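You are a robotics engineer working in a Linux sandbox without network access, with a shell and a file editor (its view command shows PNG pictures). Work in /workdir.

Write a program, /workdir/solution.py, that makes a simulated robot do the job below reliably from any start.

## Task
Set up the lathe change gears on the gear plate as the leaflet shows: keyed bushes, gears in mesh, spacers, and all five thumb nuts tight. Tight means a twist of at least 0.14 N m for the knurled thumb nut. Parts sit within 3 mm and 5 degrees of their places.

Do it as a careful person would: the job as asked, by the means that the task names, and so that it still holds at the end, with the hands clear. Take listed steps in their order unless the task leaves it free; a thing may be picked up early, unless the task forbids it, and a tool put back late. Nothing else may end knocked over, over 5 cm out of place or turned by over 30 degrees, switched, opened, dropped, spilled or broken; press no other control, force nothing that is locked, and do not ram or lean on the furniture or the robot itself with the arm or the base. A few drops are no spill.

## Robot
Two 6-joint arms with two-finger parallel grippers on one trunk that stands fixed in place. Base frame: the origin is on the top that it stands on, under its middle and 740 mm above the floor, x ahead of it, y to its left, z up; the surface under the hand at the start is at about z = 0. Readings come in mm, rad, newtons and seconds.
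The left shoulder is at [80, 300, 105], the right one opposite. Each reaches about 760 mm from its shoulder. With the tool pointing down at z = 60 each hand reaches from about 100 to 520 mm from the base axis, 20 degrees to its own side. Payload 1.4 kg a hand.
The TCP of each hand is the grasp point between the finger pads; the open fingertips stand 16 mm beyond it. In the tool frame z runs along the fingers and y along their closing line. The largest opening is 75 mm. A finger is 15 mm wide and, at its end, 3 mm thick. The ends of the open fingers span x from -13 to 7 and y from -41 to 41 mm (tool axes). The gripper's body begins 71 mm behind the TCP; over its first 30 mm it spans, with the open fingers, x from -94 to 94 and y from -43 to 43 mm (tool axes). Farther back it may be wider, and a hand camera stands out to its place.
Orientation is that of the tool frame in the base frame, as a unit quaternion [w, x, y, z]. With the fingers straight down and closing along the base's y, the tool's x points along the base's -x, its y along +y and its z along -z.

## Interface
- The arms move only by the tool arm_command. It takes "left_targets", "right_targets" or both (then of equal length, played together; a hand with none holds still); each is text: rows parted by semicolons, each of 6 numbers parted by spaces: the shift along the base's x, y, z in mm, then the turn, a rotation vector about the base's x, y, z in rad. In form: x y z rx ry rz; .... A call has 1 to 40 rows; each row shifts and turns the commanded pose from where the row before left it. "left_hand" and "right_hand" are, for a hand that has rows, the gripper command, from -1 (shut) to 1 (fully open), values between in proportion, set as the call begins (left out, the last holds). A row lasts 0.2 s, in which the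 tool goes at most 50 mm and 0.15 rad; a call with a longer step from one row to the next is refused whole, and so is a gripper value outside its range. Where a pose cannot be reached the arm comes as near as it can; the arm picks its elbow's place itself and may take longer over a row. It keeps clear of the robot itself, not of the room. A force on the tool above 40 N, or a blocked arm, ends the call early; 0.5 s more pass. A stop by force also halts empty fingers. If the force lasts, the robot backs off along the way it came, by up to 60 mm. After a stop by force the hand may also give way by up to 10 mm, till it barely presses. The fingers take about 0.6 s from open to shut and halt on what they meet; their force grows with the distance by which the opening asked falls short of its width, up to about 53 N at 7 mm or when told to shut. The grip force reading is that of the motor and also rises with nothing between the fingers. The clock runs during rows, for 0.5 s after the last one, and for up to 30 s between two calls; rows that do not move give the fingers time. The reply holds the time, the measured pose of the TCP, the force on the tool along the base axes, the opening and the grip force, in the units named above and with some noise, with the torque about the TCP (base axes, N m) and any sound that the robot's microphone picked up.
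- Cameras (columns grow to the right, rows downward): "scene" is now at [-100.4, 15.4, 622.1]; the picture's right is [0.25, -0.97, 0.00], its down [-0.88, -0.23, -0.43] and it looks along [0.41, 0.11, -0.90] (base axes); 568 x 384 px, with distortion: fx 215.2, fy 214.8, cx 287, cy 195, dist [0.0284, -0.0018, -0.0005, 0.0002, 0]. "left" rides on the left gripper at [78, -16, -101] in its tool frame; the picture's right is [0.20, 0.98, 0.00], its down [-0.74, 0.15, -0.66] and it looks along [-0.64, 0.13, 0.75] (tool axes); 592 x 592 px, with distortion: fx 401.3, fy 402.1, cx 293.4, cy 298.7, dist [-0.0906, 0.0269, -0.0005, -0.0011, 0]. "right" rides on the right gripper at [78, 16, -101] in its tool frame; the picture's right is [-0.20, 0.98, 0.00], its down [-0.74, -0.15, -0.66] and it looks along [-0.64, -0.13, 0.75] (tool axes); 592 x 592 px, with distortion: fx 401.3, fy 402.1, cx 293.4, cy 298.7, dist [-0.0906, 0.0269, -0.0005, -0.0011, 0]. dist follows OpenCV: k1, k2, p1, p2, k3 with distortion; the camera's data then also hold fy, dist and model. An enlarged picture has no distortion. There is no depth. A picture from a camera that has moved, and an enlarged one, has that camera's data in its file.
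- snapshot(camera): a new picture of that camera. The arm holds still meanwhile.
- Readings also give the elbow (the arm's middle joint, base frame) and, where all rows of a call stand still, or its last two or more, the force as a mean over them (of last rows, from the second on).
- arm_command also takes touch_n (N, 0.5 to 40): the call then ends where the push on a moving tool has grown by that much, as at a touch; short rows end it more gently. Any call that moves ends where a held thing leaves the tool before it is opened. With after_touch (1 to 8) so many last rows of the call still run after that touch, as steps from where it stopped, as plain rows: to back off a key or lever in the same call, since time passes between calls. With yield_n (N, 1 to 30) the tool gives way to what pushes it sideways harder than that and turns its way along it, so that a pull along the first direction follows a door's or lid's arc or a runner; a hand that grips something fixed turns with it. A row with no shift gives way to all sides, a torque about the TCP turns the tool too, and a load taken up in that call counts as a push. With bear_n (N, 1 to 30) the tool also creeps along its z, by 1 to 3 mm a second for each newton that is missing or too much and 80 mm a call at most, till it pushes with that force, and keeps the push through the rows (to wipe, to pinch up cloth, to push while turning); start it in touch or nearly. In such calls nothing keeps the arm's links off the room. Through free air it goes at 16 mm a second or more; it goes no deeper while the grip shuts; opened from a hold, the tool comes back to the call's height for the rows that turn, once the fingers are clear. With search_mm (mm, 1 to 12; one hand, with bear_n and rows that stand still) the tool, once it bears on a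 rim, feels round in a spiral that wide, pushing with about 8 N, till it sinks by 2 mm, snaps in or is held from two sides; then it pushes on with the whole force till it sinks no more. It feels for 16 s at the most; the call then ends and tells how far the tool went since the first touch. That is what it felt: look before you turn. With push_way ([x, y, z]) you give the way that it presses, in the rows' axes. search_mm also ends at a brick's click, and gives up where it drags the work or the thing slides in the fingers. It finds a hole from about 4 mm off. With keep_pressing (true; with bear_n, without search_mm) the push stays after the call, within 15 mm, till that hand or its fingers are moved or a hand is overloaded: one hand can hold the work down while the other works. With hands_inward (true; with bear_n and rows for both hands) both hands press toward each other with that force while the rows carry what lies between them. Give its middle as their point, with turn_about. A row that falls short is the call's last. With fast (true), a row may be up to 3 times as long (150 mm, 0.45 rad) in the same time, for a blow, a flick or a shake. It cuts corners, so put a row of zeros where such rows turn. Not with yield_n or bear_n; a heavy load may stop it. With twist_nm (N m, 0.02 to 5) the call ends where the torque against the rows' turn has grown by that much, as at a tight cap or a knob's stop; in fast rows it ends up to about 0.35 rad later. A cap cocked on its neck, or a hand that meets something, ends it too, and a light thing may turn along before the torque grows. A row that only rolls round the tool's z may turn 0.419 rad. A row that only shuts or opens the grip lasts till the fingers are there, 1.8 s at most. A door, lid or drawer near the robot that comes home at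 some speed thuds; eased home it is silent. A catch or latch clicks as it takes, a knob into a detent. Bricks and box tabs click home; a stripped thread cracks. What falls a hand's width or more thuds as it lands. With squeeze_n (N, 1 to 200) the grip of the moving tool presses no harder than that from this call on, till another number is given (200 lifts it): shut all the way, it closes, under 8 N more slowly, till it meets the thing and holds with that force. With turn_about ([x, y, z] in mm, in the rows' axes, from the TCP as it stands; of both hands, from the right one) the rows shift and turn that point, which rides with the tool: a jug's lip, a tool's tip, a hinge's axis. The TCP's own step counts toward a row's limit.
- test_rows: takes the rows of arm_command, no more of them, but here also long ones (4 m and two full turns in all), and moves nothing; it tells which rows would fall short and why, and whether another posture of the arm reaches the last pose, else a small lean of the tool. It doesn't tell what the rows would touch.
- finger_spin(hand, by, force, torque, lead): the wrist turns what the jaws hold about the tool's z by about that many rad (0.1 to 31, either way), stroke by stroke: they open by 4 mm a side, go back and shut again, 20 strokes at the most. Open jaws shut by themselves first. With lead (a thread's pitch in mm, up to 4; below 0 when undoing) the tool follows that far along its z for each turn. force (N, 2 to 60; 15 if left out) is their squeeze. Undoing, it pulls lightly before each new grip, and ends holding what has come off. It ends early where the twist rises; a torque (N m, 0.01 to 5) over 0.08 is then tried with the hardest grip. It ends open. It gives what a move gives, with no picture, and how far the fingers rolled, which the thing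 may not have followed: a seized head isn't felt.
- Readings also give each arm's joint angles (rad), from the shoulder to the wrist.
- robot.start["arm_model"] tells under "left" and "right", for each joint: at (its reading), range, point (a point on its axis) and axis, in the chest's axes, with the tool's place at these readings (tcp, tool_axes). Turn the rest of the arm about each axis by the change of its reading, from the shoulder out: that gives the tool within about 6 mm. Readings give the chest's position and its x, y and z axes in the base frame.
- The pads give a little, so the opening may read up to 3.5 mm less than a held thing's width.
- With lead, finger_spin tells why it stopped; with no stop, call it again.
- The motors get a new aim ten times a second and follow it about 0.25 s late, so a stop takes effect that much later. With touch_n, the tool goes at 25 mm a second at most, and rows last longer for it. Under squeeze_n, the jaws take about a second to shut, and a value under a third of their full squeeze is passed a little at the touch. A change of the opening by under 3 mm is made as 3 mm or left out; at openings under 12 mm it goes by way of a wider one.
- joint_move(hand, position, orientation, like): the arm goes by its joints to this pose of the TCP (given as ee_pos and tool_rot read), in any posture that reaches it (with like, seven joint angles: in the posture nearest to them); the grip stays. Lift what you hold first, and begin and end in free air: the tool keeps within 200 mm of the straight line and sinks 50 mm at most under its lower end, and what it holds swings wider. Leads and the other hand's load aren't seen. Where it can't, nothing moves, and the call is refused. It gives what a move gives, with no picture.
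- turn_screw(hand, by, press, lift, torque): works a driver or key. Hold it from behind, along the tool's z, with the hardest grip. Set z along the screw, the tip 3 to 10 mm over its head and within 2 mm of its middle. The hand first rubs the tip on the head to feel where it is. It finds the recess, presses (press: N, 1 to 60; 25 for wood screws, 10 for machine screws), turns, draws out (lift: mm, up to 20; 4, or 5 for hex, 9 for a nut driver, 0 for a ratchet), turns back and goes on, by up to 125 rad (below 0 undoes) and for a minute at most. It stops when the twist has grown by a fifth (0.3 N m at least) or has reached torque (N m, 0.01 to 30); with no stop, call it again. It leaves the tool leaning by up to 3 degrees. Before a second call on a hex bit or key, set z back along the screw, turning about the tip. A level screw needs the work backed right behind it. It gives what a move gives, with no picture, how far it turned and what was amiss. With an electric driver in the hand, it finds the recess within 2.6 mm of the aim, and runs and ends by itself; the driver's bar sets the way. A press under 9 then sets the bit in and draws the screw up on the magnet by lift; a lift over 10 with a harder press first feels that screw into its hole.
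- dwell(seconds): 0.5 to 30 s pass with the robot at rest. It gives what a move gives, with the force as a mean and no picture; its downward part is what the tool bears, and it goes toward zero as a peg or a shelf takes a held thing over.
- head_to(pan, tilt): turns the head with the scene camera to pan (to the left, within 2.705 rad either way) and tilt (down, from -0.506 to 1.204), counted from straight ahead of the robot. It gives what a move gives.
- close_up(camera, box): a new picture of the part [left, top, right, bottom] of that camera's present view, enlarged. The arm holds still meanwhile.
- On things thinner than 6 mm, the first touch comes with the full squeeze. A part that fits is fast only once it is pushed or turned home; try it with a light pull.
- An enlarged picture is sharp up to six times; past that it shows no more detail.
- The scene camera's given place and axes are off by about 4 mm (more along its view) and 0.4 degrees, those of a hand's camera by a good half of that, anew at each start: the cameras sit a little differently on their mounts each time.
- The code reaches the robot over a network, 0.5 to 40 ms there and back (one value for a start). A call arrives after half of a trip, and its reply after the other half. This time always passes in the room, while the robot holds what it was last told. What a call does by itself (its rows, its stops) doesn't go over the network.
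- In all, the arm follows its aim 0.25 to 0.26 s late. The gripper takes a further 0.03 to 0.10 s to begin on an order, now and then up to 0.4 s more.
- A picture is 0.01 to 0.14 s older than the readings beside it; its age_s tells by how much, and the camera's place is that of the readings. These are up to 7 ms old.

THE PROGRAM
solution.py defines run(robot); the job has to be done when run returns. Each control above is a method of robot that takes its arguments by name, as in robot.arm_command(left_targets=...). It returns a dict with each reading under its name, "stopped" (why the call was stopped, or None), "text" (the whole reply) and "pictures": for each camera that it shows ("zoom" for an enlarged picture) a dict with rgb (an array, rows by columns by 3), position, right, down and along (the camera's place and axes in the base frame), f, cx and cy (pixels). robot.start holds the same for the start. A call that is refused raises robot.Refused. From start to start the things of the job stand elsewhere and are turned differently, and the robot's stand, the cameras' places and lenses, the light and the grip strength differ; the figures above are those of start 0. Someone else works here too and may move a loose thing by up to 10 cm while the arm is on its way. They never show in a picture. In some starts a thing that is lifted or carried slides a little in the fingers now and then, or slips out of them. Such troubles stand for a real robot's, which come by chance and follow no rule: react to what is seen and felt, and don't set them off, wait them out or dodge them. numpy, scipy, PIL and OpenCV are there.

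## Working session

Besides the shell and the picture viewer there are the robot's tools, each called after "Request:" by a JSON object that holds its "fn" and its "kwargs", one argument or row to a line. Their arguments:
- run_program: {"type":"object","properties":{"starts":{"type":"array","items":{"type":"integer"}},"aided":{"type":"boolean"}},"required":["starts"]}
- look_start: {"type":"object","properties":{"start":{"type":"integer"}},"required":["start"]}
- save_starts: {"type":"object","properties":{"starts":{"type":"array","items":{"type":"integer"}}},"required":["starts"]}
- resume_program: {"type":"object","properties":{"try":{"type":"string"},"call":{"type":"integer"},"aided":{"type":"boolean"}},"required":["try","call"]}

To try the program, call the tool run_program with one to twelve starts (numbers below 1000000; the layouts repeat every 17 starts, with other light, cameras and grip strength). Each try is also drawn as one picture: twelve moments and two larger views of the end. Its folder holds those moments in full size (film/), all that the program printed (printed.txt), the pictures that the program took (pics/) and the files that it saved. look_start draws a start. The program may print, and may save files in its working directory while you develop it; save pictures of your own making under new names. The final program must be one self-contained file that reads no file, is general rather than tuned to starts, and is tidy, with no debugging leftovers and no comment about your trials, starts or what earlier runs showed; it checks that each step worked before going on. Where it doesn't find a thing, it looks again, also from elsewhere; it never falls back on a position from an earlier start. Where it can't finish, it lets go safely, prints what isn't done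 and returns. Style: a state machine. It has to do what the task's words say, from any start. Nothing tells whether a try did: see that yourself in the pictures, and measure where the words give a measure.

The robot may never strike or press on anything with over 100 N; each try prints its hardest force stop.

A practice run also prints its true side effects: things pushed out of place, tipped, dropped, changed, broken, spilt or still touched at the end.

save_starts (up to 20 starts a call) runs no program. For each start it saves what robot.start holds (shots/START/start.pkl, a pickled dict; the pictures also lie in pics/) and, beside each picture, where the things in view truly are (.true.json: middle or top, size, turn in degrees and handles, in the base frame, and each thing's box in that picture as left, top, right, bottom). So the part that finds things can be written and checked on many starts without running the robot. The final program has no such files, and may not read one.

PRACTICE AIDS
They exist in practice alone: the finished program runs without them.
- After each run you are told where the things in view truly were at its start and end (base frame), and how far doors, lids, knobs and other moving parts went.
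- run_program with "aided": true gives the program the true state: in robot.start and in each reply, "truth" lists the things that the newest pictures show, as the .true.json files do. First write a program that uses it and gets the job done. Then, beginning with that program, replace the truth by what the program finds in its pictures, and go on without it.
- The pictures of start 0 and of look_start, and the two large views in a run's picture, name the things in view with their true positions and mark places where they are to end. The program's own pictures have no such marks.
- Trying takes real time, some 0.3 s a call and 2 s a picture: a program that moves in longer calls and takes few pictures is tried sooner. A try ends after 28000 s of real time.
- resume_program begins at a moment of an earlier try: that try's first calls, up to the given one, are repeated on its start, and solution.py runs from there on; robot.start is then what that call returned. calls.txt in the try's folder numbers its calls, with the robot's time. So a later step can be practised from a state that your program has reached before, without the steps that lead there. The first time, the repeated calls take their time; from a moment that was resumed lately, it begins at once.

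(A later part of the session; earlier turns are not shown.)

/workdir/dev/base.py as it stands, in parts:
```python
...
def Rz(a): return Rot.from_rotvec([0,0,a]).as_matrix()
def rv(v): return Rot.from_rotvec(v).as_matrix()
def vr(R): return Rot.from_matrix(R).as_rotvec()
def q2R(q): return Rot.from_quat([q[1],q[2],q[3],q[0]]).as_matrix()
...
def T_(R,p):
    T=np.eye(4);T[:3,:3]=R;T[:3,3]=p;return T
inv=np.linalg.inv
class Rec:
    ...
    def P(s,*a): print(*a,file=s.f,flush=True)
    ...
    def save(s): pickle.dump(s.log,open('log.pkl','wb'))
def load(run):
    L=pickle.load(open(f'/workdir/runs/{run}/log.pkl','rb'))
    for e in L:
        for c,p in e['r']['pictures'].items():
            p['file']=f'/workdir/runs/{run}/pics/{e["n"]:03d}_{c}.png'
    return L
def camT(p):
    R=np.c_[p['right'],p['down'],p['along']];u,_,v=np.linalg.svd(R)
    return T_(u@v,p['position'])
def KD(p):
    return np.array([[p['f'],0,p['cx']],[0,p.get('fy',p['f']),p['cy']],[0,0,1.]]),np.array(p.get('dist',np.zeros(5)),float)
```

View /workdir/tmp/m.png

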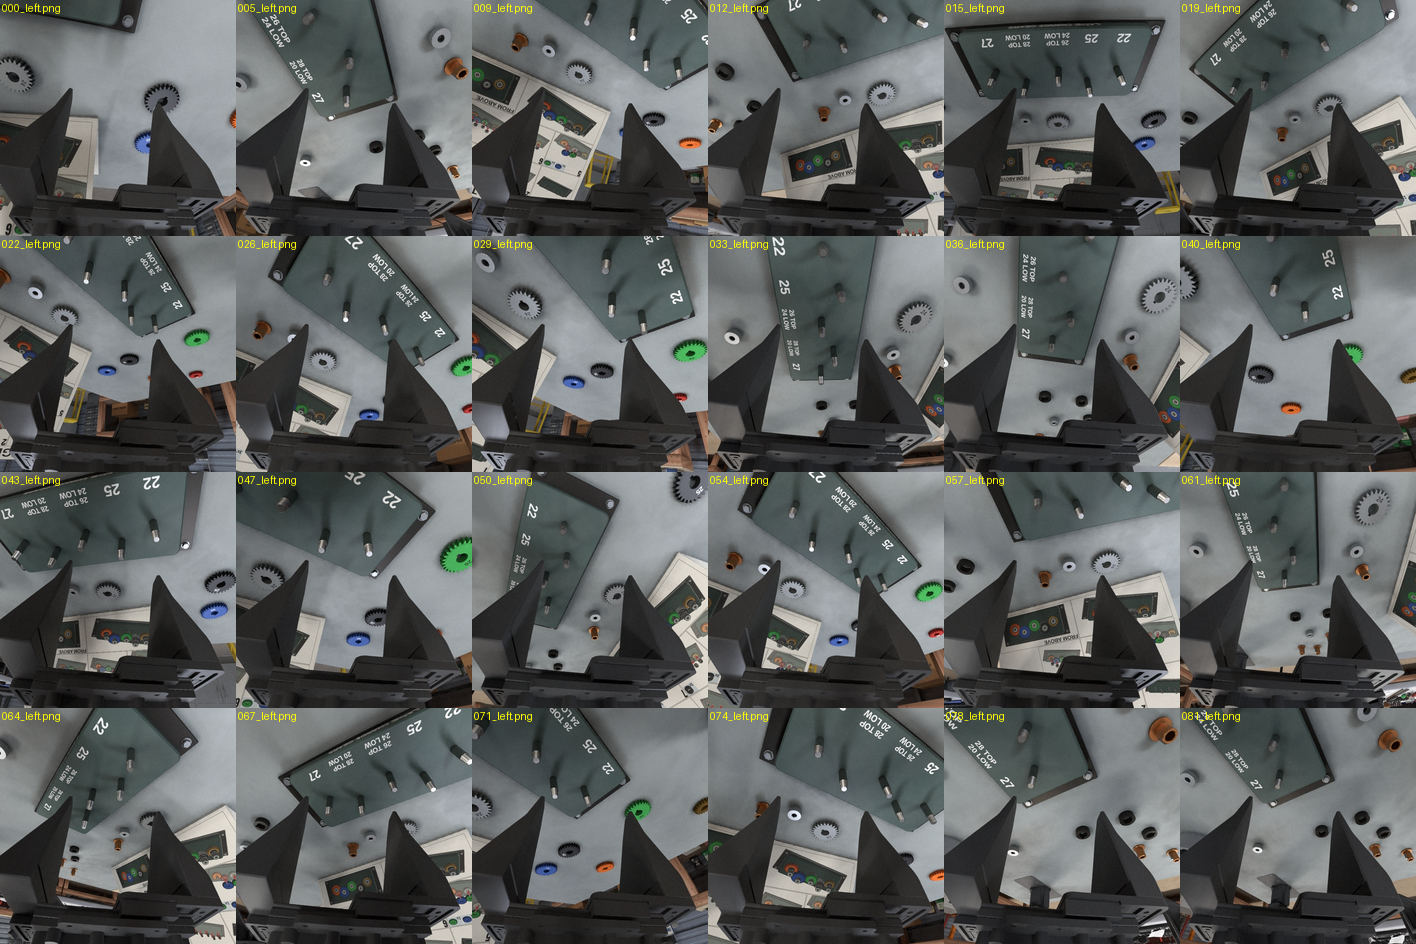

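```bash
cd /workdir && python3 - <<'EOF'
import re
s=open('dev/base.py').read()
s=s.replace("""    for e in L:
        for c,p in e['r']['pictures'].items():
            p['file']=f'/workdir/runs/{run}/pics/{e["n"]:03d}_{c}.png'
""","""    import glob,os
    F={c:sorted(glob.glob(f'/workdir/runs/{run}/pics/*_{c}.png'),key=lambda f:int(os.path.basename(f).split('_')[0])) for c in ('left','right','scene','zoom')}
    for e in L:
        for c,p in e['r']['pictures'].items():
            p['file']=F[c].pop(0) if F[c] else None
""")
open('dev/base.py','w').write(s)
EOF
ls runs/005_start0/pics/*.png | wc -l
cat > dev/a1.py <<'EOF'
from base import *
from scipy.optimize import least_squares
np.set_printoptions(precision=2,suppress=True,linewidth=200)
L=load('005_start0')
a=np.linspace(0,2*np.pi,48,endpoint=False)
def pts(t):
    r=t['size'][0]/2;c=t['centre'];z0,z1=t['foot_top_z']
    rings=[(r,z0),(r,z1)] if t['name']!='keyed bush' else [(13,0),(13,3),(8,27)]
    return np.vstack([np.c_[c[0]+r*np.cos(a),c[1]+r*np.sin(a),a*0+z] for r,z in rings])
def proj(T,p,X):
    K,D=KD(p);Ti=inv(T)
    return cv2.projectPoints(X,vr(Ti[:3,:3]),Ti[:3,3],K,D)[0][:,0]
out={}
for i,e in enumerate(L):
    if e['name']!='snapshot' and i: continue
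    h=e['args'].get('camera','scene');p=e['r']['pictures'][h]
    tr=e['r']['truth'] if i else json.load(open('/workdir/shots/0/pics/000_scene.true.json'))['things']
    ts=[t for t in tr if 'box' in t and min(t['box'])>0 and max(t['box'])<592]
    if len(ts)<4: continue
    T0=camT(p)
    def mk(x): return T_(rv(x[3:])@T0[:3,:3],T0[:3,3]+x[:3])
    def f(x):
        o=[]
        for t in ts:
            u=proj(mk(x),p,pts(t));o+=list(np.r_[u.min(0),u.max(0)]-t['box'])
        return o
    s=least_squares(f,np.zeros(6),loss='soft_l1')
    T=mk(s.x);out[i]=T
    if not i: print('scene',s.x[:3],np.degrees(s.x[3:]),np.std(s.fun));continue
    l=e['last'];E=T_(q2R(l[h+'_tool_rot']),l[h+'_ee_pos'])
    Et=T@inv(T0)@E
    D=inv(E)@Et;C=L[i-1]['cmd']
    print(i,h[0],len(ts),'%.1f'%np.std(s.fun),np.array(l[h+'_joint angles']),'dp',Et[:3,3]-E[:3,3],'dr(tool)',np.degrees(vr(D[:3,:3])),'| cmd',E[:3,3]-C[:3,3],np.degrees(vr(E[:3,:3]@C[:3,:3].T)))
pickle.dump(out,open('/workdir/tmp/poses5.pkl','wb'))
EOF
cd dev; python3 a1.py
```

```text
119
scene [-0.31  5.79  0.72] [-0.25 -0.05 -0.27] 1.2019150665227354
```

```bash
cd /workdir/dev; python3 -c "
from base import *
L=load('005_start0')
for i in (3,4,5,7): print(L[i]['name'],[(t['name'],t.get('box')) for t in L[i]['r']['truth']][:16])
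"; ls ../runs/005_start0/pics | head -20
```

```text
arm_command [('keyed bush', None), ('change gear', None), ('gear spacer', None), ('keyed bush', None), ('change gear', None), ('gear spacer', None), ('keyed bush', None), ('change gear', None), ('change gear', None), ('keyed bush', None), ('change gear', None), ('change gear', None), ('keyed bush', None), ('change gear', None), ('gear spacer', None), ('knurled thumb nut', None)]
snapshot [('keyed bush', None), ('change gear', None), ('gear spacer', None), ('keyed bush', None), ('change gear', None), ('gear spacer', None), ('keyed bush', None), ('change gear', None), ('change gear', None), ('keyed bush', None), ('change gear', None), ('change gear', None), ('keyed bush', None), ('gear spacer', None), ('knurled thumb nut', None), ('knurled thumb nut', None)]
close_up [('keyed bush', None), ('change gear', None), ('gear spacer', None), ('keyed bush', None), ('change gear', None), ('gear spacer', None), ('keyed bush', None), ('change gear', None), ('change gear', None), ('keyed bush', None), ('change gear', None), ('change gear', None), ('keyed bush', None), ('gear spacer', None), ('knurled thumb nut', None), ('knurled thumb nut', None)]
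snapshot [('keyed bush', None), ('change gear', None), ('gear spacer', None), ('keyed bush', None), ('change gear', None), ('gear spacer', None), ('keyed bush', None), ('change gear', None), ('change gear', None), ('keyed bush', None), ('change gear', None), ('change gear', None), ('keyed bush', None), ('change gear', None), ('gear spacer', None), ('knurled thumb nut', None)]
000_left.json
000_left.png
000_right.json
000_right.png
000_scene.json
000_scene.png
001_zoom.json
001_zoom.png
005_left.json
005_left.png
006_zoom.json
006_zoom.png
009_left.json
009_left.png
010_zoom.json
010_zoom.png
012_left.json
012_left.png
013_zoom.json
013_zoom.png
```

```bash
cd /workdir; python3 -c "
from PIL import Image
a=Image.open('runs/005_start0/pics/001_zoom.png').resize((1136,766),Image.LANCZOS)
b=Image.open('runs/005_start0/pics/015_left.png').crop((0,20,592,280)).resize((1184,520),Image.LANCZOS)
W=Image.new('RGB',(1184,1286));W.paste(a,(0,0));W.paste(b,(0,766))
import numpy as np
W=Image.fromarray((255*(np.array(W)/255.)**.65).astype('uint8'));W.save('tmp/m.png')"
```

```text
(no output)
```

View /workdir/tmp/m.png

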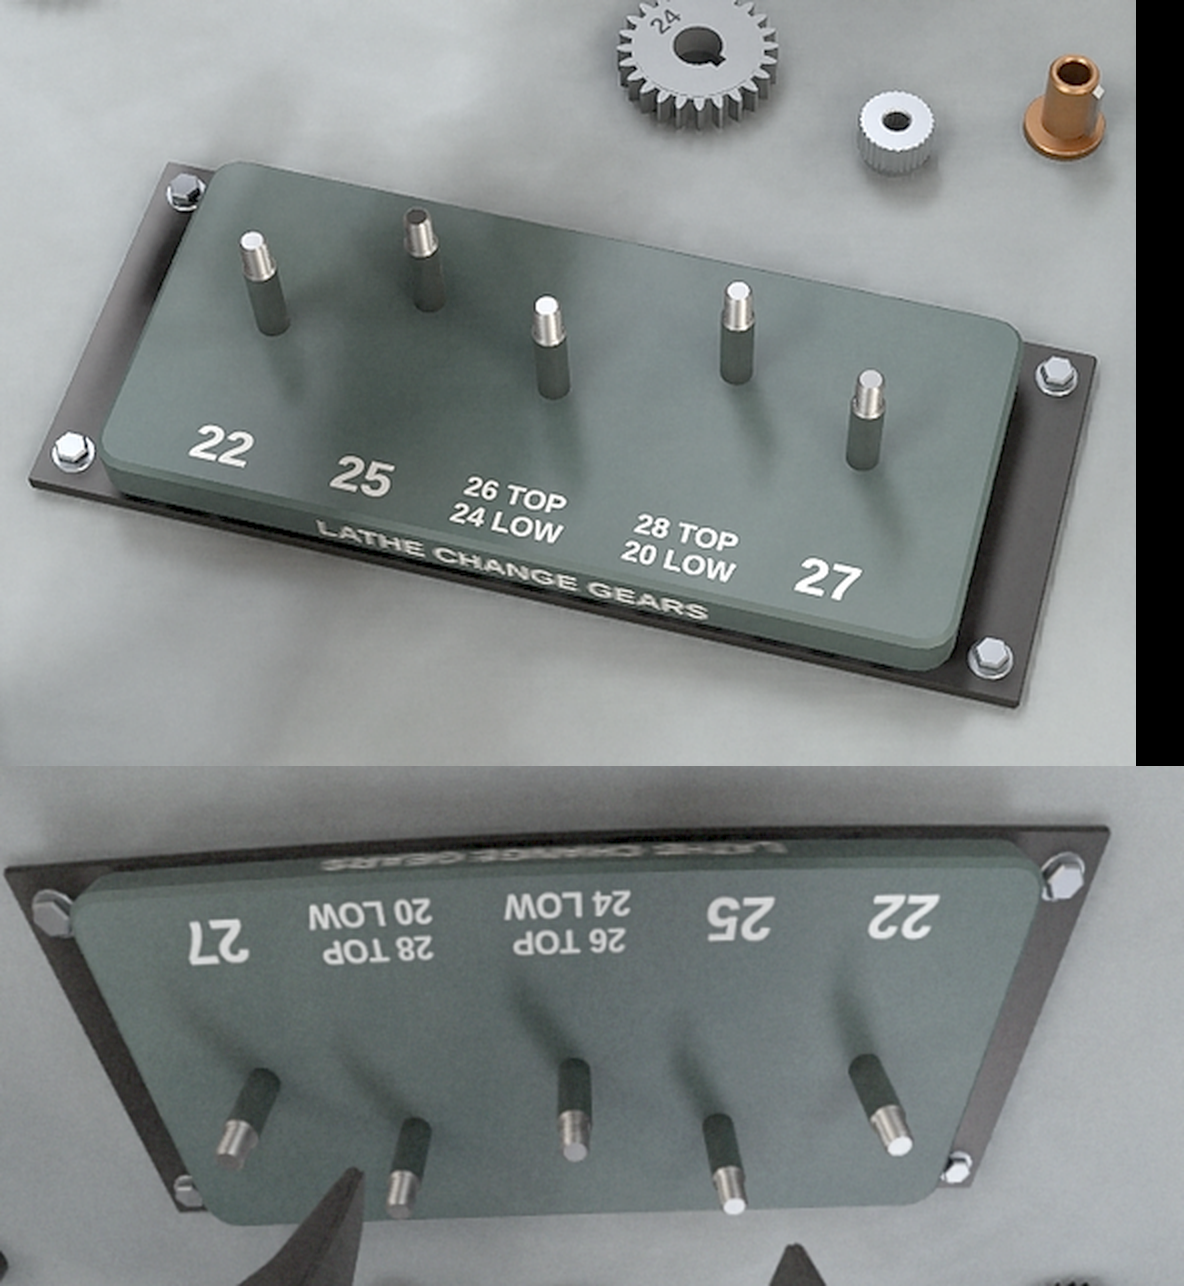

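```bash
cd /workdir/dev; cat > a2.py <<'EOF'
from base import *
from scipy.optimize import least_squares
np.set_printoptions(precision=2,suppress=True,linewidth=200)
L=load('005_start0')
Ts=pickle.load(open('/workdir/tmp/poses5.pkl','rb'))[0]
pz=L[1]['r']['pictures']['zoom']
e=[e for e in L if 'left' in e['r']['pictures'] and e['r']['pictures']['left']['file'].endswith('015_left.png')][0]
ph=e['r']['pictures']['left']
def ray(T,p,u):
    K,D=KD(p);x=cv2.undistortPoints(np.array(u,float).reshape(-1,1,2),K,D)[:,0]
    return np.c_[x,np.ones(len(x))]@T[:3,:3].T
def onz(T,p,u,z):
    d=ray(T,p,u);return T[:3,3]+d*((z-T[2,3])/d[:,2:])
A=np.array([(168,163),(30,479),(1017,699),(1096,356)])/2
B=(np.array([(972,1186),(1110,829),(5,870),(178,1211)])-[0,766])/2+[0,20]
X=onz(Ts,pz,A,3);print(X,np.linalg.norm(X-np.roll(X,1,0),axis=1))
K,D=KD(ph);ok,r,t=cv2.solvePnP(X,B,K,D,flags=cv2.SOLVEPNP_IPPE);Th=inv(T_(rv(r[:,0]),t[:,0]))
T0=camT(ph);print(Th[:3,3]-T0[:3,3],np.degrees(vr(Th[:3,:3]@T0[:3,:3].T)))
c=X.mean(0);ex=X[2]+X[3]-X[0]-X[1];ex/=np.linalg.norm(ex);P=T_(Rz(np.arctan2(ex[1],ex[0])),[c[0],c[1],0]);print(P)
A=np.array([(252,241),(417,217),(547,305),(738,291),(870,379),(70,446),(991,652),(223,446),(363,477),(828,580)])/2
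B=(np.array([(899,1146),(734,1206),(575,1151),(401,1211),(230,1161),(1068,881),(50,915),(902,917),(741,919),(218,942)])-[0,766])/2+[0,20]
for a,b in zip(ray(Ts,pz,A),ray(Th,ph,B)):
    s=np.linalg.lstsq(np.c_[a,-b],Th[:3,3]-Ts[:3,3],rcond=None)[0]
    print((inv(P)@np.r_[Ts[:3,3]+a*s[0],1])[:3],np.linalg.norm(Ts[:3,3]+a*s[0]-Th[:3,3]-b*s[1]))
for z in (18,20,22):
  print(z,(onz(Ts,pz,np.array([(274,323),(430,300),(554,386),(737,371),(863,458),(600,235),(160,300),(990,480),(700,610)])/2,z)-P[:3,3])@P[:3,:3][:,:2])
pickle.dump(P,open('/workdir/tmp/P0.pkl','wb'))
EOF
python3 a2.py
```

```text
[[357.05 310.1    3.  ]
 [234.87 310.07   3.  ]
 [235.22  11.26   3.  ]
 [357.39  10.63   3.  ]] [299.47 122.18 298.81 122.17]
[-2.36  3.73 -0.07] [-0.25 -1.11 -1.24]
[[  0.     1.     0.   296.13]
 [ -1.     0.    -0.   160.52]
 [ -0.     0.     1.     0.  ]
 [  0.     0.     0.     1.  ]]
[-85.66  -9.99  72.05] 0.7055736797756795
[-48.17  19.29  58.53] 1.089565430108597
[-4.43  0.7  55.94] 0.8754972176001675
[46.71 18.58 56.2 ] 1.5865372310276404
[89.53 -2.15 57.23] 1.5034029949767127
[-140.67  -49.09    6.37] 0.671430339327736
[139.   -50.97   8.37] 0.26716025336549587
[-93.94 -41.83  13.25] 0.7382907416346282
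[-51.07 -41.33  12.24] 0.0379908974075034
[ 89.4  -44.92  17.94] 1.1054661859038817
18 [[ -91.55    0.69]
 [ -48.69   20.35]
 [  -4.08   -0.38]
 [  47.17   18.24]
 [  90.13   -2.36]
 [  -5.4    56.5 ]
 [-127.47    0.21]
 [ 127.57   -0.61]
 [  56.48  -63.46]]
20 [[ -90.79   -0.63]
 [ -48.07   18.97]
 [  -3.61   -1.69]
 [  47.47   16.86]
 [  90.29   -3.67]
 [  -4.93   55.  ]
 [-126.59   -1.11]
 [ 127.61   -1.92]
 [  56.75  -64.57]]
22 [[ -90.03   -1.94]
 [ -47.45   17.59]
 [  -3.13   -3.  ]
 [  47.77   15.49]
 [  90.45   -4.97]
 [  -4.45   53.51]
 [-125.71   -2.42]
 [ 127.64   -3.23]
 [  57.02  -65.67]]
```

```bash
mkdir -p /workdir/src && cd /workdir/dev; cat > a3.py <<'EOF'
# pixel convention between a wide picture and its enlargement
from base import *
L=load('005_start0')
res=[]
for i,e in enumerate(L):
    if e['name']=='close_up' and e['args']['camera']=='left':
        z=e['r']['pictures']['zoom'];w=L[i-1]['r']['pictures']['left']
        Z=cv2.imread(z['file'],0).astype('f4');W=cv2.imread(w['file'],0).astype('f4')
        v,u=np.mgrid[:Z.shape[0],:Z.shape[1]]
        X=np.c_[(u.ravel()-z['cx'])/z['f'],(v.ravel()-z['cy'])/z['f'],np.ones(u.size)]
        K,D=KD(w);m=cv2.projectPoints(X,np.zeros(3),np.zeros(3),K,D)[0].reshape(*Z.shape,2).astype('f4')
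        A=cv2.remap(W,m,None,cv2.INTER_CUBIC)
        M=np.eye(2,3,dtype='f4')
        c,M=cv2.findTransformECC(cv2.GaussianBlur(Z,(0,0),2),cv2.GaussianBlur(A,(0,0),1),M,cv2.MOTION_AFFINE,(3,50,1e-6))
        print(Z.shape,z['f'],z['cx'],z['cy'],round(c,4),np.round(M[:,:2].ravel(),4),np.round(M@[296,296,1]-296,2))
        if i>25:break
EOF
python3 a3.py; cat /workdir/runs/005_start0/pics/006_zoom.json
```

```text
(592, 592) 903.0 291.2 656.3 0.9905 [9.998e-01 2.000e-04 2.000e-04 9.999e-01] [-0.58 -0.55]
(592, 592) 903.0 291.2 656.3 0.9933 [ 1.0001e+00  3.0000e-04 -3.0000e-04  1.0000e+00] [-0.42 -0.57]
(592, 592) 903.0 291.2 656.3 0.9915 [ 1.0001e+00  1.0000e-04 -4.0000e-04  1.0005e+00] [-0.59 -0.52]
(592, 592) 903.0 291.2 656.3 0.9902 [ 9.9990e-01  4.0000e-04 -1.0000e-04  1.0004e+00] [-0.46 -0.57]
(592, 592) 903.0 291.2 656.3 0.9951 [ 9.9930e-01  8.0000e-04 -3.0000e-04  1.0005e+00] [-0.45 -0.46]
(592, 592) 903.0 291.2 656.3 0.9918 [ 9.997e-01 -2.000e-04 -3.000e-04  9.997e-01] [-0.49 -0.57]
(592, 592) 903.0 291.2 656.3 0.986 [ 9.9940e-01 -1.0000e-04 -5.0000e-04  1.0001e+00] [-0.52 -0.48]
(592, 592) 903.0 291.2 656.3 0.9937 [ 9.999e-01  1.000e-04 -1.100e-03  9.993e-01] [-0.46 -0.55]
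{"position": [332.7, 175.1, 208.9], "right": [0.9414, -0.3374, 0.0089], "down": [-0.2584, -0.703, 0.6626], "along": [-0.2172, -0.626, -0.7489], "f": 903.0, "cx": 291.2, "cy": 656.3, "age_s": 0.03}
```

```bash
cd /workdir/dev; cat > a3.py <<'EOF'
from base import *
d='/workdir/runs/004_start0/pics/'
for zf,wf in [('001_zoom','000_right'),('002_zoom','000_right'),('004_zoom','000_right'),('005_zoom','000_left'),('014_zoom','013_scene'),('../../003_start0/pics/008_zoom','000_scene'),('../../003_start0/pics/007_zoom','000_scene')]:
        z=json.load(open(d+zf+'.json'));w=json.load(open(d+wf+'.json'))
        Z=cv2.imread(d+zf+'.png',0).astype('f4');W=cv2.imread(d+wf+'.png',0).astype('f4')
        v,u=np.mgrid[:Z.shape[0],:Z.shape[1]]
        X=np.c_[(u.ravel()+.5-z['cx'])/z['f'],(v.ravel()+.5-z['cy'])/z['f'],np.ones(u.size)]
        K,D=KD(w);m=cv2.projectPoints(X,np.zeros(3),np.zeros(3),K,D)[0].reshape(*Z.shape,2).astype('f4')-.5
        A=cv2.remap(W,m,None,cv2.INTER_CUBIC)
        M=np.eye(2,3,dtype='f4')
        c,M=cv2.findTransformECC(cv2.GaussianBlur(Z,(0,0),z['f']/w['f']*.8),cv2.GaussianBlur(A,(0,0),1),M,cv2.MOTION_AFFINE,(3,50,1e-6))
        print(Z.shape,z['f']/w['f'],round(c,4),np.round(M[:,:2].ravel(),4),np.round(M@[296,250,1]-[296,250],2))
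EOF
python3 a3.py
```

```text
(592, 592) 5.410166957388487 0.996 [ 0.9852 -0.0092  0.0094  0.9911] [0.68 1.6 ]
(592, 592) 5.371293296785447 0.9922 [ 9.948e-01 -3.900e-03  1.000e-04  9.974e-01] [1.09 0.73]
(592, 592) 5.8278096187390975 0.9927 [ 1.0019e+00  7.0000e-04 -3.0000e-04  9.8920e-01] [0.36 1.1 ]
(592, 592) 5.7236481435335165 0.9916 [ 0.9971 -0.0023 -0.0015  0.994 ] [0.44 0.78]
(383, 568) 1.9242565055762084 0.9969 [ 9.999e-01  0.000e+00 -2.000e-04  9.999e-01] [ 0.12 -0.03]
(383, 568) 4.79368029739777 0.9719 [ 9.979e-01 -7.000e-04 -1.000e-04  9.988e-01] [ 0.41 -0.03]
(383, 568) 7.637546468401487 0.9779 [ 1.0009 -0.0024 -0.0018  1.0066] [0.51 1.69]
```

```bash
cd /workdir; cat > src/a_geom.py <<'EOF'
"""Sets up the lathe change gears on the gear plate, as the leaflet shows.

Lengths are in mm and angles in rad. A pose is a 4 x 4 matrix.
"""
import itertools
from dataclasses import dataclass, field

import cv2
import numpy as np
from scipy import ndimage
from scipy.spatial.transform import Rotation

# ---------------------------------------------------------------- geometry

DEG = np.pi / 180
UP = np.array([0.0, 0.0, 1.0])
FINGERS_DOWN = np.diag([-1.0, 1.0, -1.0])
norm = np.linalg.norm


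def turn(vector):
    return cv2.Rodrigues(np.asarray(vector, float))[0]


def turn_z(angle):
    c, s = np.cos(angle), np.sin(angle)
    return np.array([[c, -s, 0], [s, c, 0], [0, 0, 1]])


def turn_vector(matrix):
    return Rotation.from_matrix(matrix[:3, :3]).as_rotvec()


def pose(rotation=None, place=(0, 0, 0)):
    result = np.eye(4)
    if rotation is not None:
        result[:3, :3] = rotation[:3, :3]
    result[:3, 3] = place
    return result


def upright(x, y, z=0.0, yaw=0.0):
    return pose(turn_z(yaw), (x, y, z))


def inverse(frame):
    return pose(frame[:3, :3].T, -frame[:3, :3].T @ frame[:3, 3])


def apply(frame, points):
    return np.asarray(points, float) @ frame[:3, :3].T + frame[:3, 3]


def nudge(step):
    """The pose of a small step: a shift, then a rotation vector."""
    return pose(turn(step[3:]), step[:3])


def step_of(frame):
    return np.r_[frame[:3, 3], turn_vector(frame)]


def offset(goal, start):
    """The shift and the turn, in the outer axes, that lead from start to goal."""
    return np.r_[goal[:3, 3] - start[:3, 3], turn_vector(goal[:3, :3] @ start[:3, :3].T)]


def shifted(frame, step):
    """The frame after a shift and, if given, a turn in the outer axes."""
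    rotation = turn(step[3:]) @ frame[:3, :3] if len(step) > 3 else frame
    return pose(rotation, frame[:3, 3] + step[:3])


def raised(frame, height):
    return shifted(frame, height * UP)


def yaw_of(frame):
    return np.arctan2(frame[1, 0] - frame[0, 1], frame[0, 0] + frame[1, 1])


def lean_of(frame):
    return np.arccos(np.clip(frame[2, 2], -1, 1))


def wrap(angle, period=2 * np.pi):
    return (angle + period / 2) % period - period / 2


def unit(vectors):
    return vectors / np.maximum(norm(vectors, axis=-1, keepdims=True), 1e-12)


def ring(radius, count, first=0.0, last=2 * np.pi):
    angles = np.linspace(first, last, count, endpoint=last - first < 6.28)
    return radius * np.c_[np.cos(angles), np.sin(angles)]


def at_height(points, z):
    return np.c_[points, np.full(len(points), float(z))]
EOF
cat > src/b_shape.py <<'EOF'
from a_geom import *
# ---------------------------------------------------------------- shapes of the things


class Shape:
    """The edges of a thing, with a map of its heights that tells what it hides."""

    def __init__(self, half_size, cell):
        self.points, self.ways = np.zeros((0, 3)), np.zeros((0, 3))
        self.marks = np.zeros(0, bool)
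        self.cones = []
        self.half_size, self.cell = np.array(half_size, float), cell
        columns, rows = np.ceil(2 * self.half_size / cell).astype(int) + 1
        self.heights = np.full((rows, columns), -1.0, np.float32)
        self.top = 0.0

    def add(self, points, ways, mark=False):
        """Adds points on edges. Marked ones tell which way round the thing is."""
        self.points = np.vstack([self.points, points])
        self.ways = np.vstack([self.ways, np.broadcast_to(unit(ways), np.shape(points))])
        self.marks = np.r_[self.marks, np.full(len(points), mark)]

    def line(self, start, end, count, mark=False):
        start, end = np.array(start, float), np.array(end, float)
        shares = (np.arange(count) + 1.0) / (count + 1)
        self.add(start + shares[:, None] * (end - start), end - start, mark)

    def path(self, corners, z, count, mark=False):
        for start, end in zip(corners[:-1], corners[1:]):
            self.line((*start, z), (*end, z), count, mark)

    def arc(self, radius, z, count, first=0.0, last=2 * np.pi, centre=(0, 0)):
        rays = ring(1.0, count, first, last)
        self.add(at_height(radius * rays + centre, z), at_height(rays[:, ::-1] * (-1, 1), 0))

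    def cone(self, low, high, count, centre=(0, 0)):
        """Adds the outline of a round face from (radius, z) low to (radius, z) high."""
        for share in (np.arange(count) + 1.0) / (count + 1):
            radius, z = np.add(low, share * np.subtract(high, low))
            self.cones.append((*centre, z, radius, (high[0] - low[0]) / (high[1] - low[1])))

    def fill(self, outline, z):
        cells = np.round((np.asarray(outline) + self.half_size) / self.cell * 16)
        cv2.fillPoly(self.heights, [cells.astype(np.int32)], float(z), shift=4)
        self.top = max(self.top, z)

    def finish(self):
        self.heights = cv2.erode(self.heights, np.ones((3, 3)), iterations=2)
        self.cones = np.reshape(self.cones, (-1, 5))
        self.marks = np.r_[self.marks, np.zeros(2 * len(self.cones), bool)]
        return self

    def edges(self, eye):
        """All edge points and their directions, with the outlines as the eye sees them."""
        centres, radii, slopes = self.cones[:, :3], self.cones[:, 3], self.cones[:, 4]
        away = eye - centres
        spread = (radii + slopes * away[:, 2]) / np.maximum(norm(away[:, :2], axis=1), 1e-6)
        points, ways = [self.points], [self.ways]
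        for side in (-1, 1):
            angles = np.arctan2(away[:, 1], away[:, 0]) + side * np.arccos(np.clip(spread, -1, 1))
            rays = np.c_[np.cos(angles), np.sin(angles), 0 * angles]
            points.append(centres + rays * np.where(abs(spread) < 1, radii, 0)[:, None])
            ways.append(unit(rays * slopes[:, None] + UP))
        return np.vstack(points), np.vstack(ways)

    def hides(self, points, eye):
        """Which of the points this thing hides from the eye (all in its own frame)."""
        rays = unit(eye - points)
        rays[abs(rays) < 1e-9] = 1e-9
        low = (np.r_[-self.half_size, 0] - points) / rays
        high = (np.r_[self.half_size, self.top] - points) / rays
        enter = np.maximum(np.minimum(low, high).max(1), 0.3)
        leave = np.maximum(low, high).min(1)
        hidden = leave > enter
        shares = np.linspace(0, 1, 28) ** 1.6
        along = enter[hidden, None] + shares * (leave - enter)[hidden, None]
        probes = points[hidden, None] + along[..., None] * rays[hidden, None]
        cells = np.round((probes[..., :2] + self.half_size) / self.cell).astype(int)
        hidden[hidden] = (self.heights[cells[..., 1], cells[..., 0]] > probes[..., 2] + 0.1).any(1)
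        return hidden
EOF
cat > src/c_vision.py <<'EOF'
from b_shape import *
# ---------------------------------------------------------------- fitting shapes to pictures


class View:
    """A picture with its lens. `pose` is the camera's pose as the robot reads it."""

    def __init__(self, picture):
        self.rgb = np.ascontiguousarray(picture["rgb"], np.uint8)
        self.size = np.array(self.rgb.shape[1::-1])
        self.focal = np.array([picture["f"], picture.get("fy", picture["f"])])
        self.centre = np.array([picture["cx"], picture["cy"]]) - 0.5
        self.dist = np.array(picture.get("dist", np.zeros(5)), float)
        u, _, v = np.linalg.svd(np.c_[picture["right"], picture["down"], picture["along"]])
        self.pose = pose(u @ v, picture["position"])
        self.tone = cv2.GaussianBlur(np.log(self.rgb + np.float32(25)) * 100, (0, 0), 0.8)
        self.clear = np.ones(self.rgb.shape[:2], np.uint8)

    def project(self, points):
        """Pixels of points that are given in the camera's frame."""
        flat = np.clip(points[..., :2] / np.maximum(points[..., 2:], 1.0), -3, 3)
        x, y = flat[..., 0], flat[..., 1]
        k1, k2, p1, p2, k3 = self.dist
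        r2 = np.minimum(x * x + y * y, 4.0)
        gain = 1 + r2 * (k1 + r2 * (k2 + r2 * k3))
        bent = np.stack([x * gain + 2 * p1 * x * y + p2 * (r2 + 2 * x * x),
                         y * gain + 2 * p2 * x * y + p1 * (r2 + 2 * y * y)], -1)
        return bent * self.focal + self.centre

    def shows(self, pixels, border=4):
        inside = ((pixels >= border) & (pixels < self.size - 1 - border)).all(-1)
        cells = np.clip(np.round(pixels), 0, self.size - 1).astype(int)
        return inside & (self.clear[cells[..., 1], cells[..., 0]] > 0)

    def sample(self, pixels, image=None):
        flat = np.asarray(pixels, np.float32).reshape(-1, 2)
        padded = np.resize(flat, (len(flat) // 1000 + 1, 1000, 2))
        values = cv2.remap(self.tone if image is None else image, padded, None,
                           cv2.INTER_LINEAR, borderMode=cv2.BORDER_REPLICATE)
        values = values.reshape(padded.size // 2, -1)
        return values[:len(flat)].reshape(*np.shape(pixels)[:-1], values.shape[1])

    def trace(self, points, ways):
        """Pixels of edge points (camera frame) and the edges' normals there."""
        pixels = self.project(points)
        along = unit(self.project(points + 0.05 * ways) - pixels)
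        return pixels, along[..., ::-1] * (-1, 1)

    def contrast(self, pixels, normals, width=1.2):
        """How surely, from 0 to 1, an edge with this normal passes through each pixel."""
        along = normals[..., ::-1] * (-1, 1)
        across, beside = (norm(self.sample(pixels + width * way) - self.sample(pixels - width * way),
                               axis=-1) for way in (normals, along))
        return np.maximum(across - beside, 0) / (across + beside + 12)

    def steps_near(self, pixels, normals, reach, count=4):
        """The strongest steps in tone along each normal: their distances and their weights."""
        spacing = max(1.0, reach / 14)
        offsets = np.arange(-np.ceil(reach / spacing) - 2, np.ceil(reach / spacing) + 3) * spacing
        lines = pixels[:, None] + offsets[:, None] * normals[:, None]
        along = (normals[:, ::-1] * (-1, 1))[:, None]
        tones = np.mean([self.sample(lines + k * along) for k in (-1.5, 0, 1.5)], 0)
        slopes = norm(tones[:, 2:] - tones[:, :-2], axis=-1)
        before, here, after = slopes[:, :-2], slopes[:, 1:-1], slopes[:, 2:]
        peaks = np.where((here > before) & (here >= after), here, 0)
        fine = 0.5 * (before - after) / np.minimum(before - 2 * here + after, -1e-6)
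        best = np.argsort(-peaks, axis=1)[:, :count]
        peaks = np.maximum(np.take_along_axis(peaks, best, 1) - 3, 0)
        places = offsets[2:-2][best] + spacing * np.clip(np.take_along_axis(fine, best, 1), -1, 1)
        return places, peaks / (peaks + 10) * np.sqrt(peaks / (peaks[:, :1] + 1e-6))


@dataclass
class Fit:
    pose: np.ndarray          # the thing in the camera's frame
    weight: np.ndarray        # what the pictures tell of a small step of it (inverse covariance)
    share: float              # the share of its visible edges that were found
    count: int                # how many edge points were in view


def visible_edges(group, frame, blockers=()):
    """The edges of a group of (shape, pose) that the camera sees, given the group's frame."""
    eye = inverse(frame)[:3, 3]
    points, ways, marks = [], [], []
    for shape, place in group:
        own_points, own_ways = shape.edges(apply(inverse(place), eye))
        points.append(apply(place, own_points))
        ways.append(own_ways @ place[:3, :3].T)
        marks.append(shape.marks)
    points, ways, marks = np.vstack(points), np.vstack(ways), np.concatenate(marks)
    seen = norm(np.cross(ways, unit(points - eye)), axis=1) > 0.2
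    for shape, place in itertools.chain(group, blockers):
        back = inverse(place)
        seen[seen] = ~shape.hides(apply(back, points[seen]), apply(back, eye))
    return points[seen], ways[seen], marks[seen]


def fit_pose(views, group, start, spread, reaches, blockers=(), prior=None):
    """Moves a group of shapes from `start` (camera frame) until its edges lie on those in the views.

    `spread` says how far it may be from `prior` along and about its own axes; `reaches` are the
    distances within which edges are sought, pass by pass.
    """
    frame, prior = start, start if prior is None else prior
    stiffness = np.diag(np.asarray(spread, float) ** -2.0)
    weight, found, count = np.zeros((6, 6)), 0.0, 0
    for reach in reaches:
        points, ways, _ = visible_edges(group, frame, blockers)
        seen = apply(frame, points)
        sets = []
        for view in views:
            pixels, normals = view.trace(seen, ways @ frame[:3, :3].T)
            ok = view.shows(pixels) & (seen[:, 2] > 20)
            if ok.sum() > 3:
                scale = view.focal[0] / np.median(seen[ok, 2])
                span = max(reach * scale, 2.5)
                steps = view.steps_near(pixels[ok], normals[ok], span)
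                sets.append((view, points[ok], pixels[ok], normals[ok], *steps, span, scale))
        for narrowing in (0.6, 0.45, 0.35, 0.28):
            weight, pull, found, count = np.zeros((6, 6)), np.zeros(6), 0.0, 0
            for view, own, pixels, normals, places, strengths, span, scale in sets:
                seen = apply(frame, own)
                now = view.project(seen)
                misses = places - ((now - pixels) * normals).sum(1)[:, None]
                odds = strengths * np.exp(-0.5 * (misses / (narrowing * span)) ** 2)
                total = odds.sum(1) + 1e-9
                miss = (odds * misses).sum(1) / total
                trust = total / (total + 0.25) / (0.6 ** 2 + (0.08 * scale) ** 2)
                slope = np.stack([((view.project(seen + 0.01 * axis) - now) * normals).sum(1) / 0.01
                                  for axis in frame[:3, :3].T], 1)
                rows = np.c_[slope, np.cross(own, slope)]
                weight += rows.T @ (rows * trust[:, None])
                pull += rows.T @ (trust * miss)
                close = abs(misses) < max(0.9, 0.22 * scale)
                found += (close & (strengths > 0.15)).any(1).sum()
                count += len(own)
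            drift = step_of(inverse(prior) @ frame)
            frame = frame @ nudge(np.linalg.solve(weight + stiffness, 1.3 * pull - stiffness @ drift))
    return Fit(frame, weight, found / max(count, 1), count)
EOF
cat > dev/shapes0.py <<'EOF'
import sys; sys.path.insert(0,'/workdir/src')
from c_vision import *
D=dict(bx=150,by=61,bz=3,sx=129,sy=60,sz=20,sr=10,ch=1.5,
 x0=-90.5,y0=0,x1=-47.8,y1=19,x2=-3.4,y2=-1,x3=47.6,y3=17.5,x4=90.3,y4=-3,r0=4.8,h0=45,r1=4,r2=3.3,h2=56,h1=52,wx=139.5,wy=50.5,wr=6.2,wz=4)
def plate(D,fill=True):
    g=type('o',(),D)
    s=Shape((152,64),.25 if fill else 50)
    c=np.array([(-1,-1),(1,-1),(1,1),(-1,1),(-1,-1)])
    base=c*(g.bx,g.by)
    for z in (0,g.bz):
        for k in range(4): s.path(base[k:k+2],z,(50,22)[k%2])
    s.fill(base,g.bz)
    for z,r in ((g.bz,g.sr),(g.sz-g.ch,g.sr),(g.sz,g.sr-g.ch)):
        arcs=[]
        for k in range(4):
            cen=c[k]*(g.sx-g.sr,g.sy-g.sr);a=(k+2)*np.pi/2
            arcs.append(ring(r,8,a,a+np.pi/2)+cen); s.arc(r,z,5,a,a+np.pi/2,cen)
        for k in range(4): s.path([arcs[k][-1],arcs[(k+1)%4][0]],z,(44,20)[k%2])
        s.fill(np.vstack(arcs),z)
    for k in range(4):
        s.arc(g.wr,g.wz,14,centre=c[k]*(g.wx,g.wy)); s.fill(ring(4.6,12)+c[k]*(g.wx,g.wy),8)
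    for i in range(5):
        cen=(D[f'x{i}'],D[f'y{i}'])
        s.arc(g.r0,g.sz,16,centre=cen);s.arc(g.r0,g.h0,16,centre=cen);s.arc(g.r2,g.h2,16,centre=cen)
        s.cone((g.r0,g.sz),(g.r0,g.h0),8,cen);s.cone((g.r1,g.h0+2),(g.r2,g.h2),6,cen)
        s.fill(ring(g.r0,24)+cen,g.h0);s.fill(ring(g.r2+.2,24)+cen,g.h2)
    return s.finish()
def loadview(p):
    p=dict(p);p['rgb']=cv2.imread(p['file'])[:,:,::-1];return View(p)
def draw(view,group,frame,blockers=(),k=2,col=(0,0,255),im=None):
    if im is None: im=cv2.resize((255*(view.rgb[:,:,::-1]/255.)**.7).astype('u1'),None,fx=k,fy=k,interpolation=cv2.INTER_CUBIC)
    P,W,M=visible_edges(group,frame,blockers)
    u=view.project(apply(frame,P))
    for a in u[view.shows(u)]:
        cv2.circle(im,tuple(np.round(((a+.5)*k-.5)*16).astype(int)),14,col,-1,cv2.LINE_AA,4)
    return im
EOF
cat > dev/a4.py <<'EOF'
from base import load,pickle,time
from shapes0 import *
np.set_printoptions(precision=2,suppress=True,linewidth=200)
L=load('005_start0');P0=pickle.load(open('/workdir/tmp/P0.pkl','rb'))
G=[(plate(D),np.eye(4))]
masks={}
for h in ('left','right'):
    A=np.array([cv2.imread(e['r']['pictures'][h]['file'],0) for e in L if h in e['r']['pictures']])
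    m=(np.percentile(A,80,axis=0)<95).astype('u1');m[:200]=0
    masks[h]=1-cv2.dilate(m,np.ones((9,9)));masks[h][480:]=0
out={};ims=[]
for i,e in enumerate(L):
    if e['name']!='snapshot':continue
    h=e['args']['camera'];v=loadview(e['r']['pictures'][h]);v.clear=masks[h]
    F=inverse(v.pose)@P0
    t=time.time()
    best=None
    P,W,_=visible_edges(G,F)
    for roll in np.arange(-6,7,1.5)*DEG:
        Fr=pose(turn([0,0,roll]))@F
        u,n=v.trace(apply(Fr,P),W@Fr[:3,:3].T);ok=v.shows(u);u=u[ok][::2];n=n[ok][::2]
        d=np.stack(np.meshgrid(np.arange(-36,37,3),np.arange(-36,37,3)),-1).reshape(-1,1,2)
        sc=v.contrast(u+d,np.broadcast_to(n,(len(d),)+n.shape),3).mean(1);k=sc.argmax()
        if best is None or sc[k]>best[0]: best=(sc[k],pose(turn([-d[k,0,1]/450,d[k,0,0]/420,0]))@Fr)
    f=fit_pose([v],G,best[1],[30,30,30,.2,.2,.2],[6,4,3,2,1.5,1])
    print(i,h,'%.2f %.2f'%(best[0],f.share),f.count,round(time.time()-t,1),end=' | ')
    out[i]=(f.pose,f.share)
    if len(ims)<6: ims.append(draw(v,G,f.pose,k=1))
pickle.dump((out,masks),open('/workdir/tmp/fit5.pkl','wb'))
cv2.imwrite('/workdir/tmp/m.png',np.vstack([np.hstack([a[:340] for a in ims[:3]]),np.hstack([a[:340] for a in ims[3:]])]))
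EOF
cd dev; python3 a4.py
```

```text
4 left 0.49 0.57 387 0.2 | 7 left 0.48 0.60 417 0.2 | 10 left 0.43 0.57 461 0.2 | 13 left 0.53 0.56 829 0.4 | 16 left 0.47 0.44 625 0.3 | 19 left 0.53 0.60 600 0.3 | 22 left 0.54 0.49 642 0.3 | 25 left 0.47 0.57 425 0.2 | 28 left 0.45 0.52 540 0.2 | 31 left 0.47 0.65 411 0.2 | 34 left 0.46 0.62 336 0.1 | 37 left 0.48 0.53 643 0.3 | 40 left 0.46 0.53 422 0.2 | 43 left 0.53 0.53 561 0.3 | 46 left 0.51 0.49 702 0.3 | 49 left 0.46 0.62 419 0.2 | 52 left 0.48 0.58 441 0.2 | 55 left 0.50 0.52 675 0.3 | 58 left 0.50 0.65 660 0.3 | 61 left 0.48 0.54 494 0.2 | 64 left 0.48 0.53 607 0.3 | 67 left 0.51 0.56 329 0.2 | 70 left 0.48 0.57 387 0.2 | 73 left 0.44 0.53 409 0.2 | 76 left 0.47 0.56 752 0.3 | 79 left 0.44 0.60 428 0.2 | 82 left 0.50 0.52 638 0.3 | 85 left 0.52 0.44 554 0.3 | 88 left 0.47 0.41 449 0.2 | 91 left 0.50 0.57 378 0.2 | 94 left 0.49 0.51 644 0.2 | 97 left 0.47 0.58 499 0.2 | 100 left 0.53 0.62 373 0.2 | 103 left 0.51 0.57 302 0.1 | 106 left 0.52 0.63 698 0.3 | 109 left 0.45 0.60 426 0.2 | 112 left 0.45 0.55 455 0.2 | 115 left 0.54 0.64 681 0.3 | 118 left 0.57 0.57 805 0.4 | 121 left 0.44 0.51 351 0.2 | 124 left 0.48 0.58 610 0.3 | 127 left 0.54 0.68 551 0.3 | 130 left 0.49 0.59 447 0.2 | 133 left 0.42 0.70 310 0.2 | 136 left 0.43 0.58 457 0.2 | 141 right 0.40 0.58 275 0.2 | 143 right 0.51 0.61 137 0.1 | 145 right 0.41 0.57 249 0.2 | 147 right 0.41 0.59 249 0.2 | 149 right 0.51 0.63 285 0.2 | 151 right 0.49 0.68 317 0.2 | 153 right nan 0.00 0 0.0 | 155 right nan 0.00 0 0.0 | 157 right nan 0.00 0 0.0 | 159 right 0.50 0.61 553 0.3 | 161 right 0.46 0.53 240 0.2 | 163 right nan 0.00 0 0.0 | 165 right nan 0.00 0 0.0 | 167 right 0.47 0.33 18 0.1 | 169 right 0.53 0.11 9 0.0 | 171 right 0.39 0.56 264 0.2 | 173 right 0.37 0.15 27 0.0 |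 175 right 0.57 0.64 118 0.1 | 177 right 0.52 0.74 140 0.1 | 179 right nan 0.00 0 0.0 | 181 right 0.44 0.62 480 0.3 | 183 right nan 0.00 0 0.0 | 185 right 0.68 0.80 5 0.0 | 187 right 0.44 0.71 614 0.3 | 189 right 0.46 0.65 693 0.4 | /workdir/dev/a4.py:23: RuntimeWarning: Mean of empty slice.
  sc=v.contrast(u+d,np.broadcast_to(n,(len(d),)+n.shape),3).mean(1);k=sc.argmax()
numpy/_core/_methods.py:136: RuntimeWarning: invalid value encountered in divide
  ret = um.true_divide(
```

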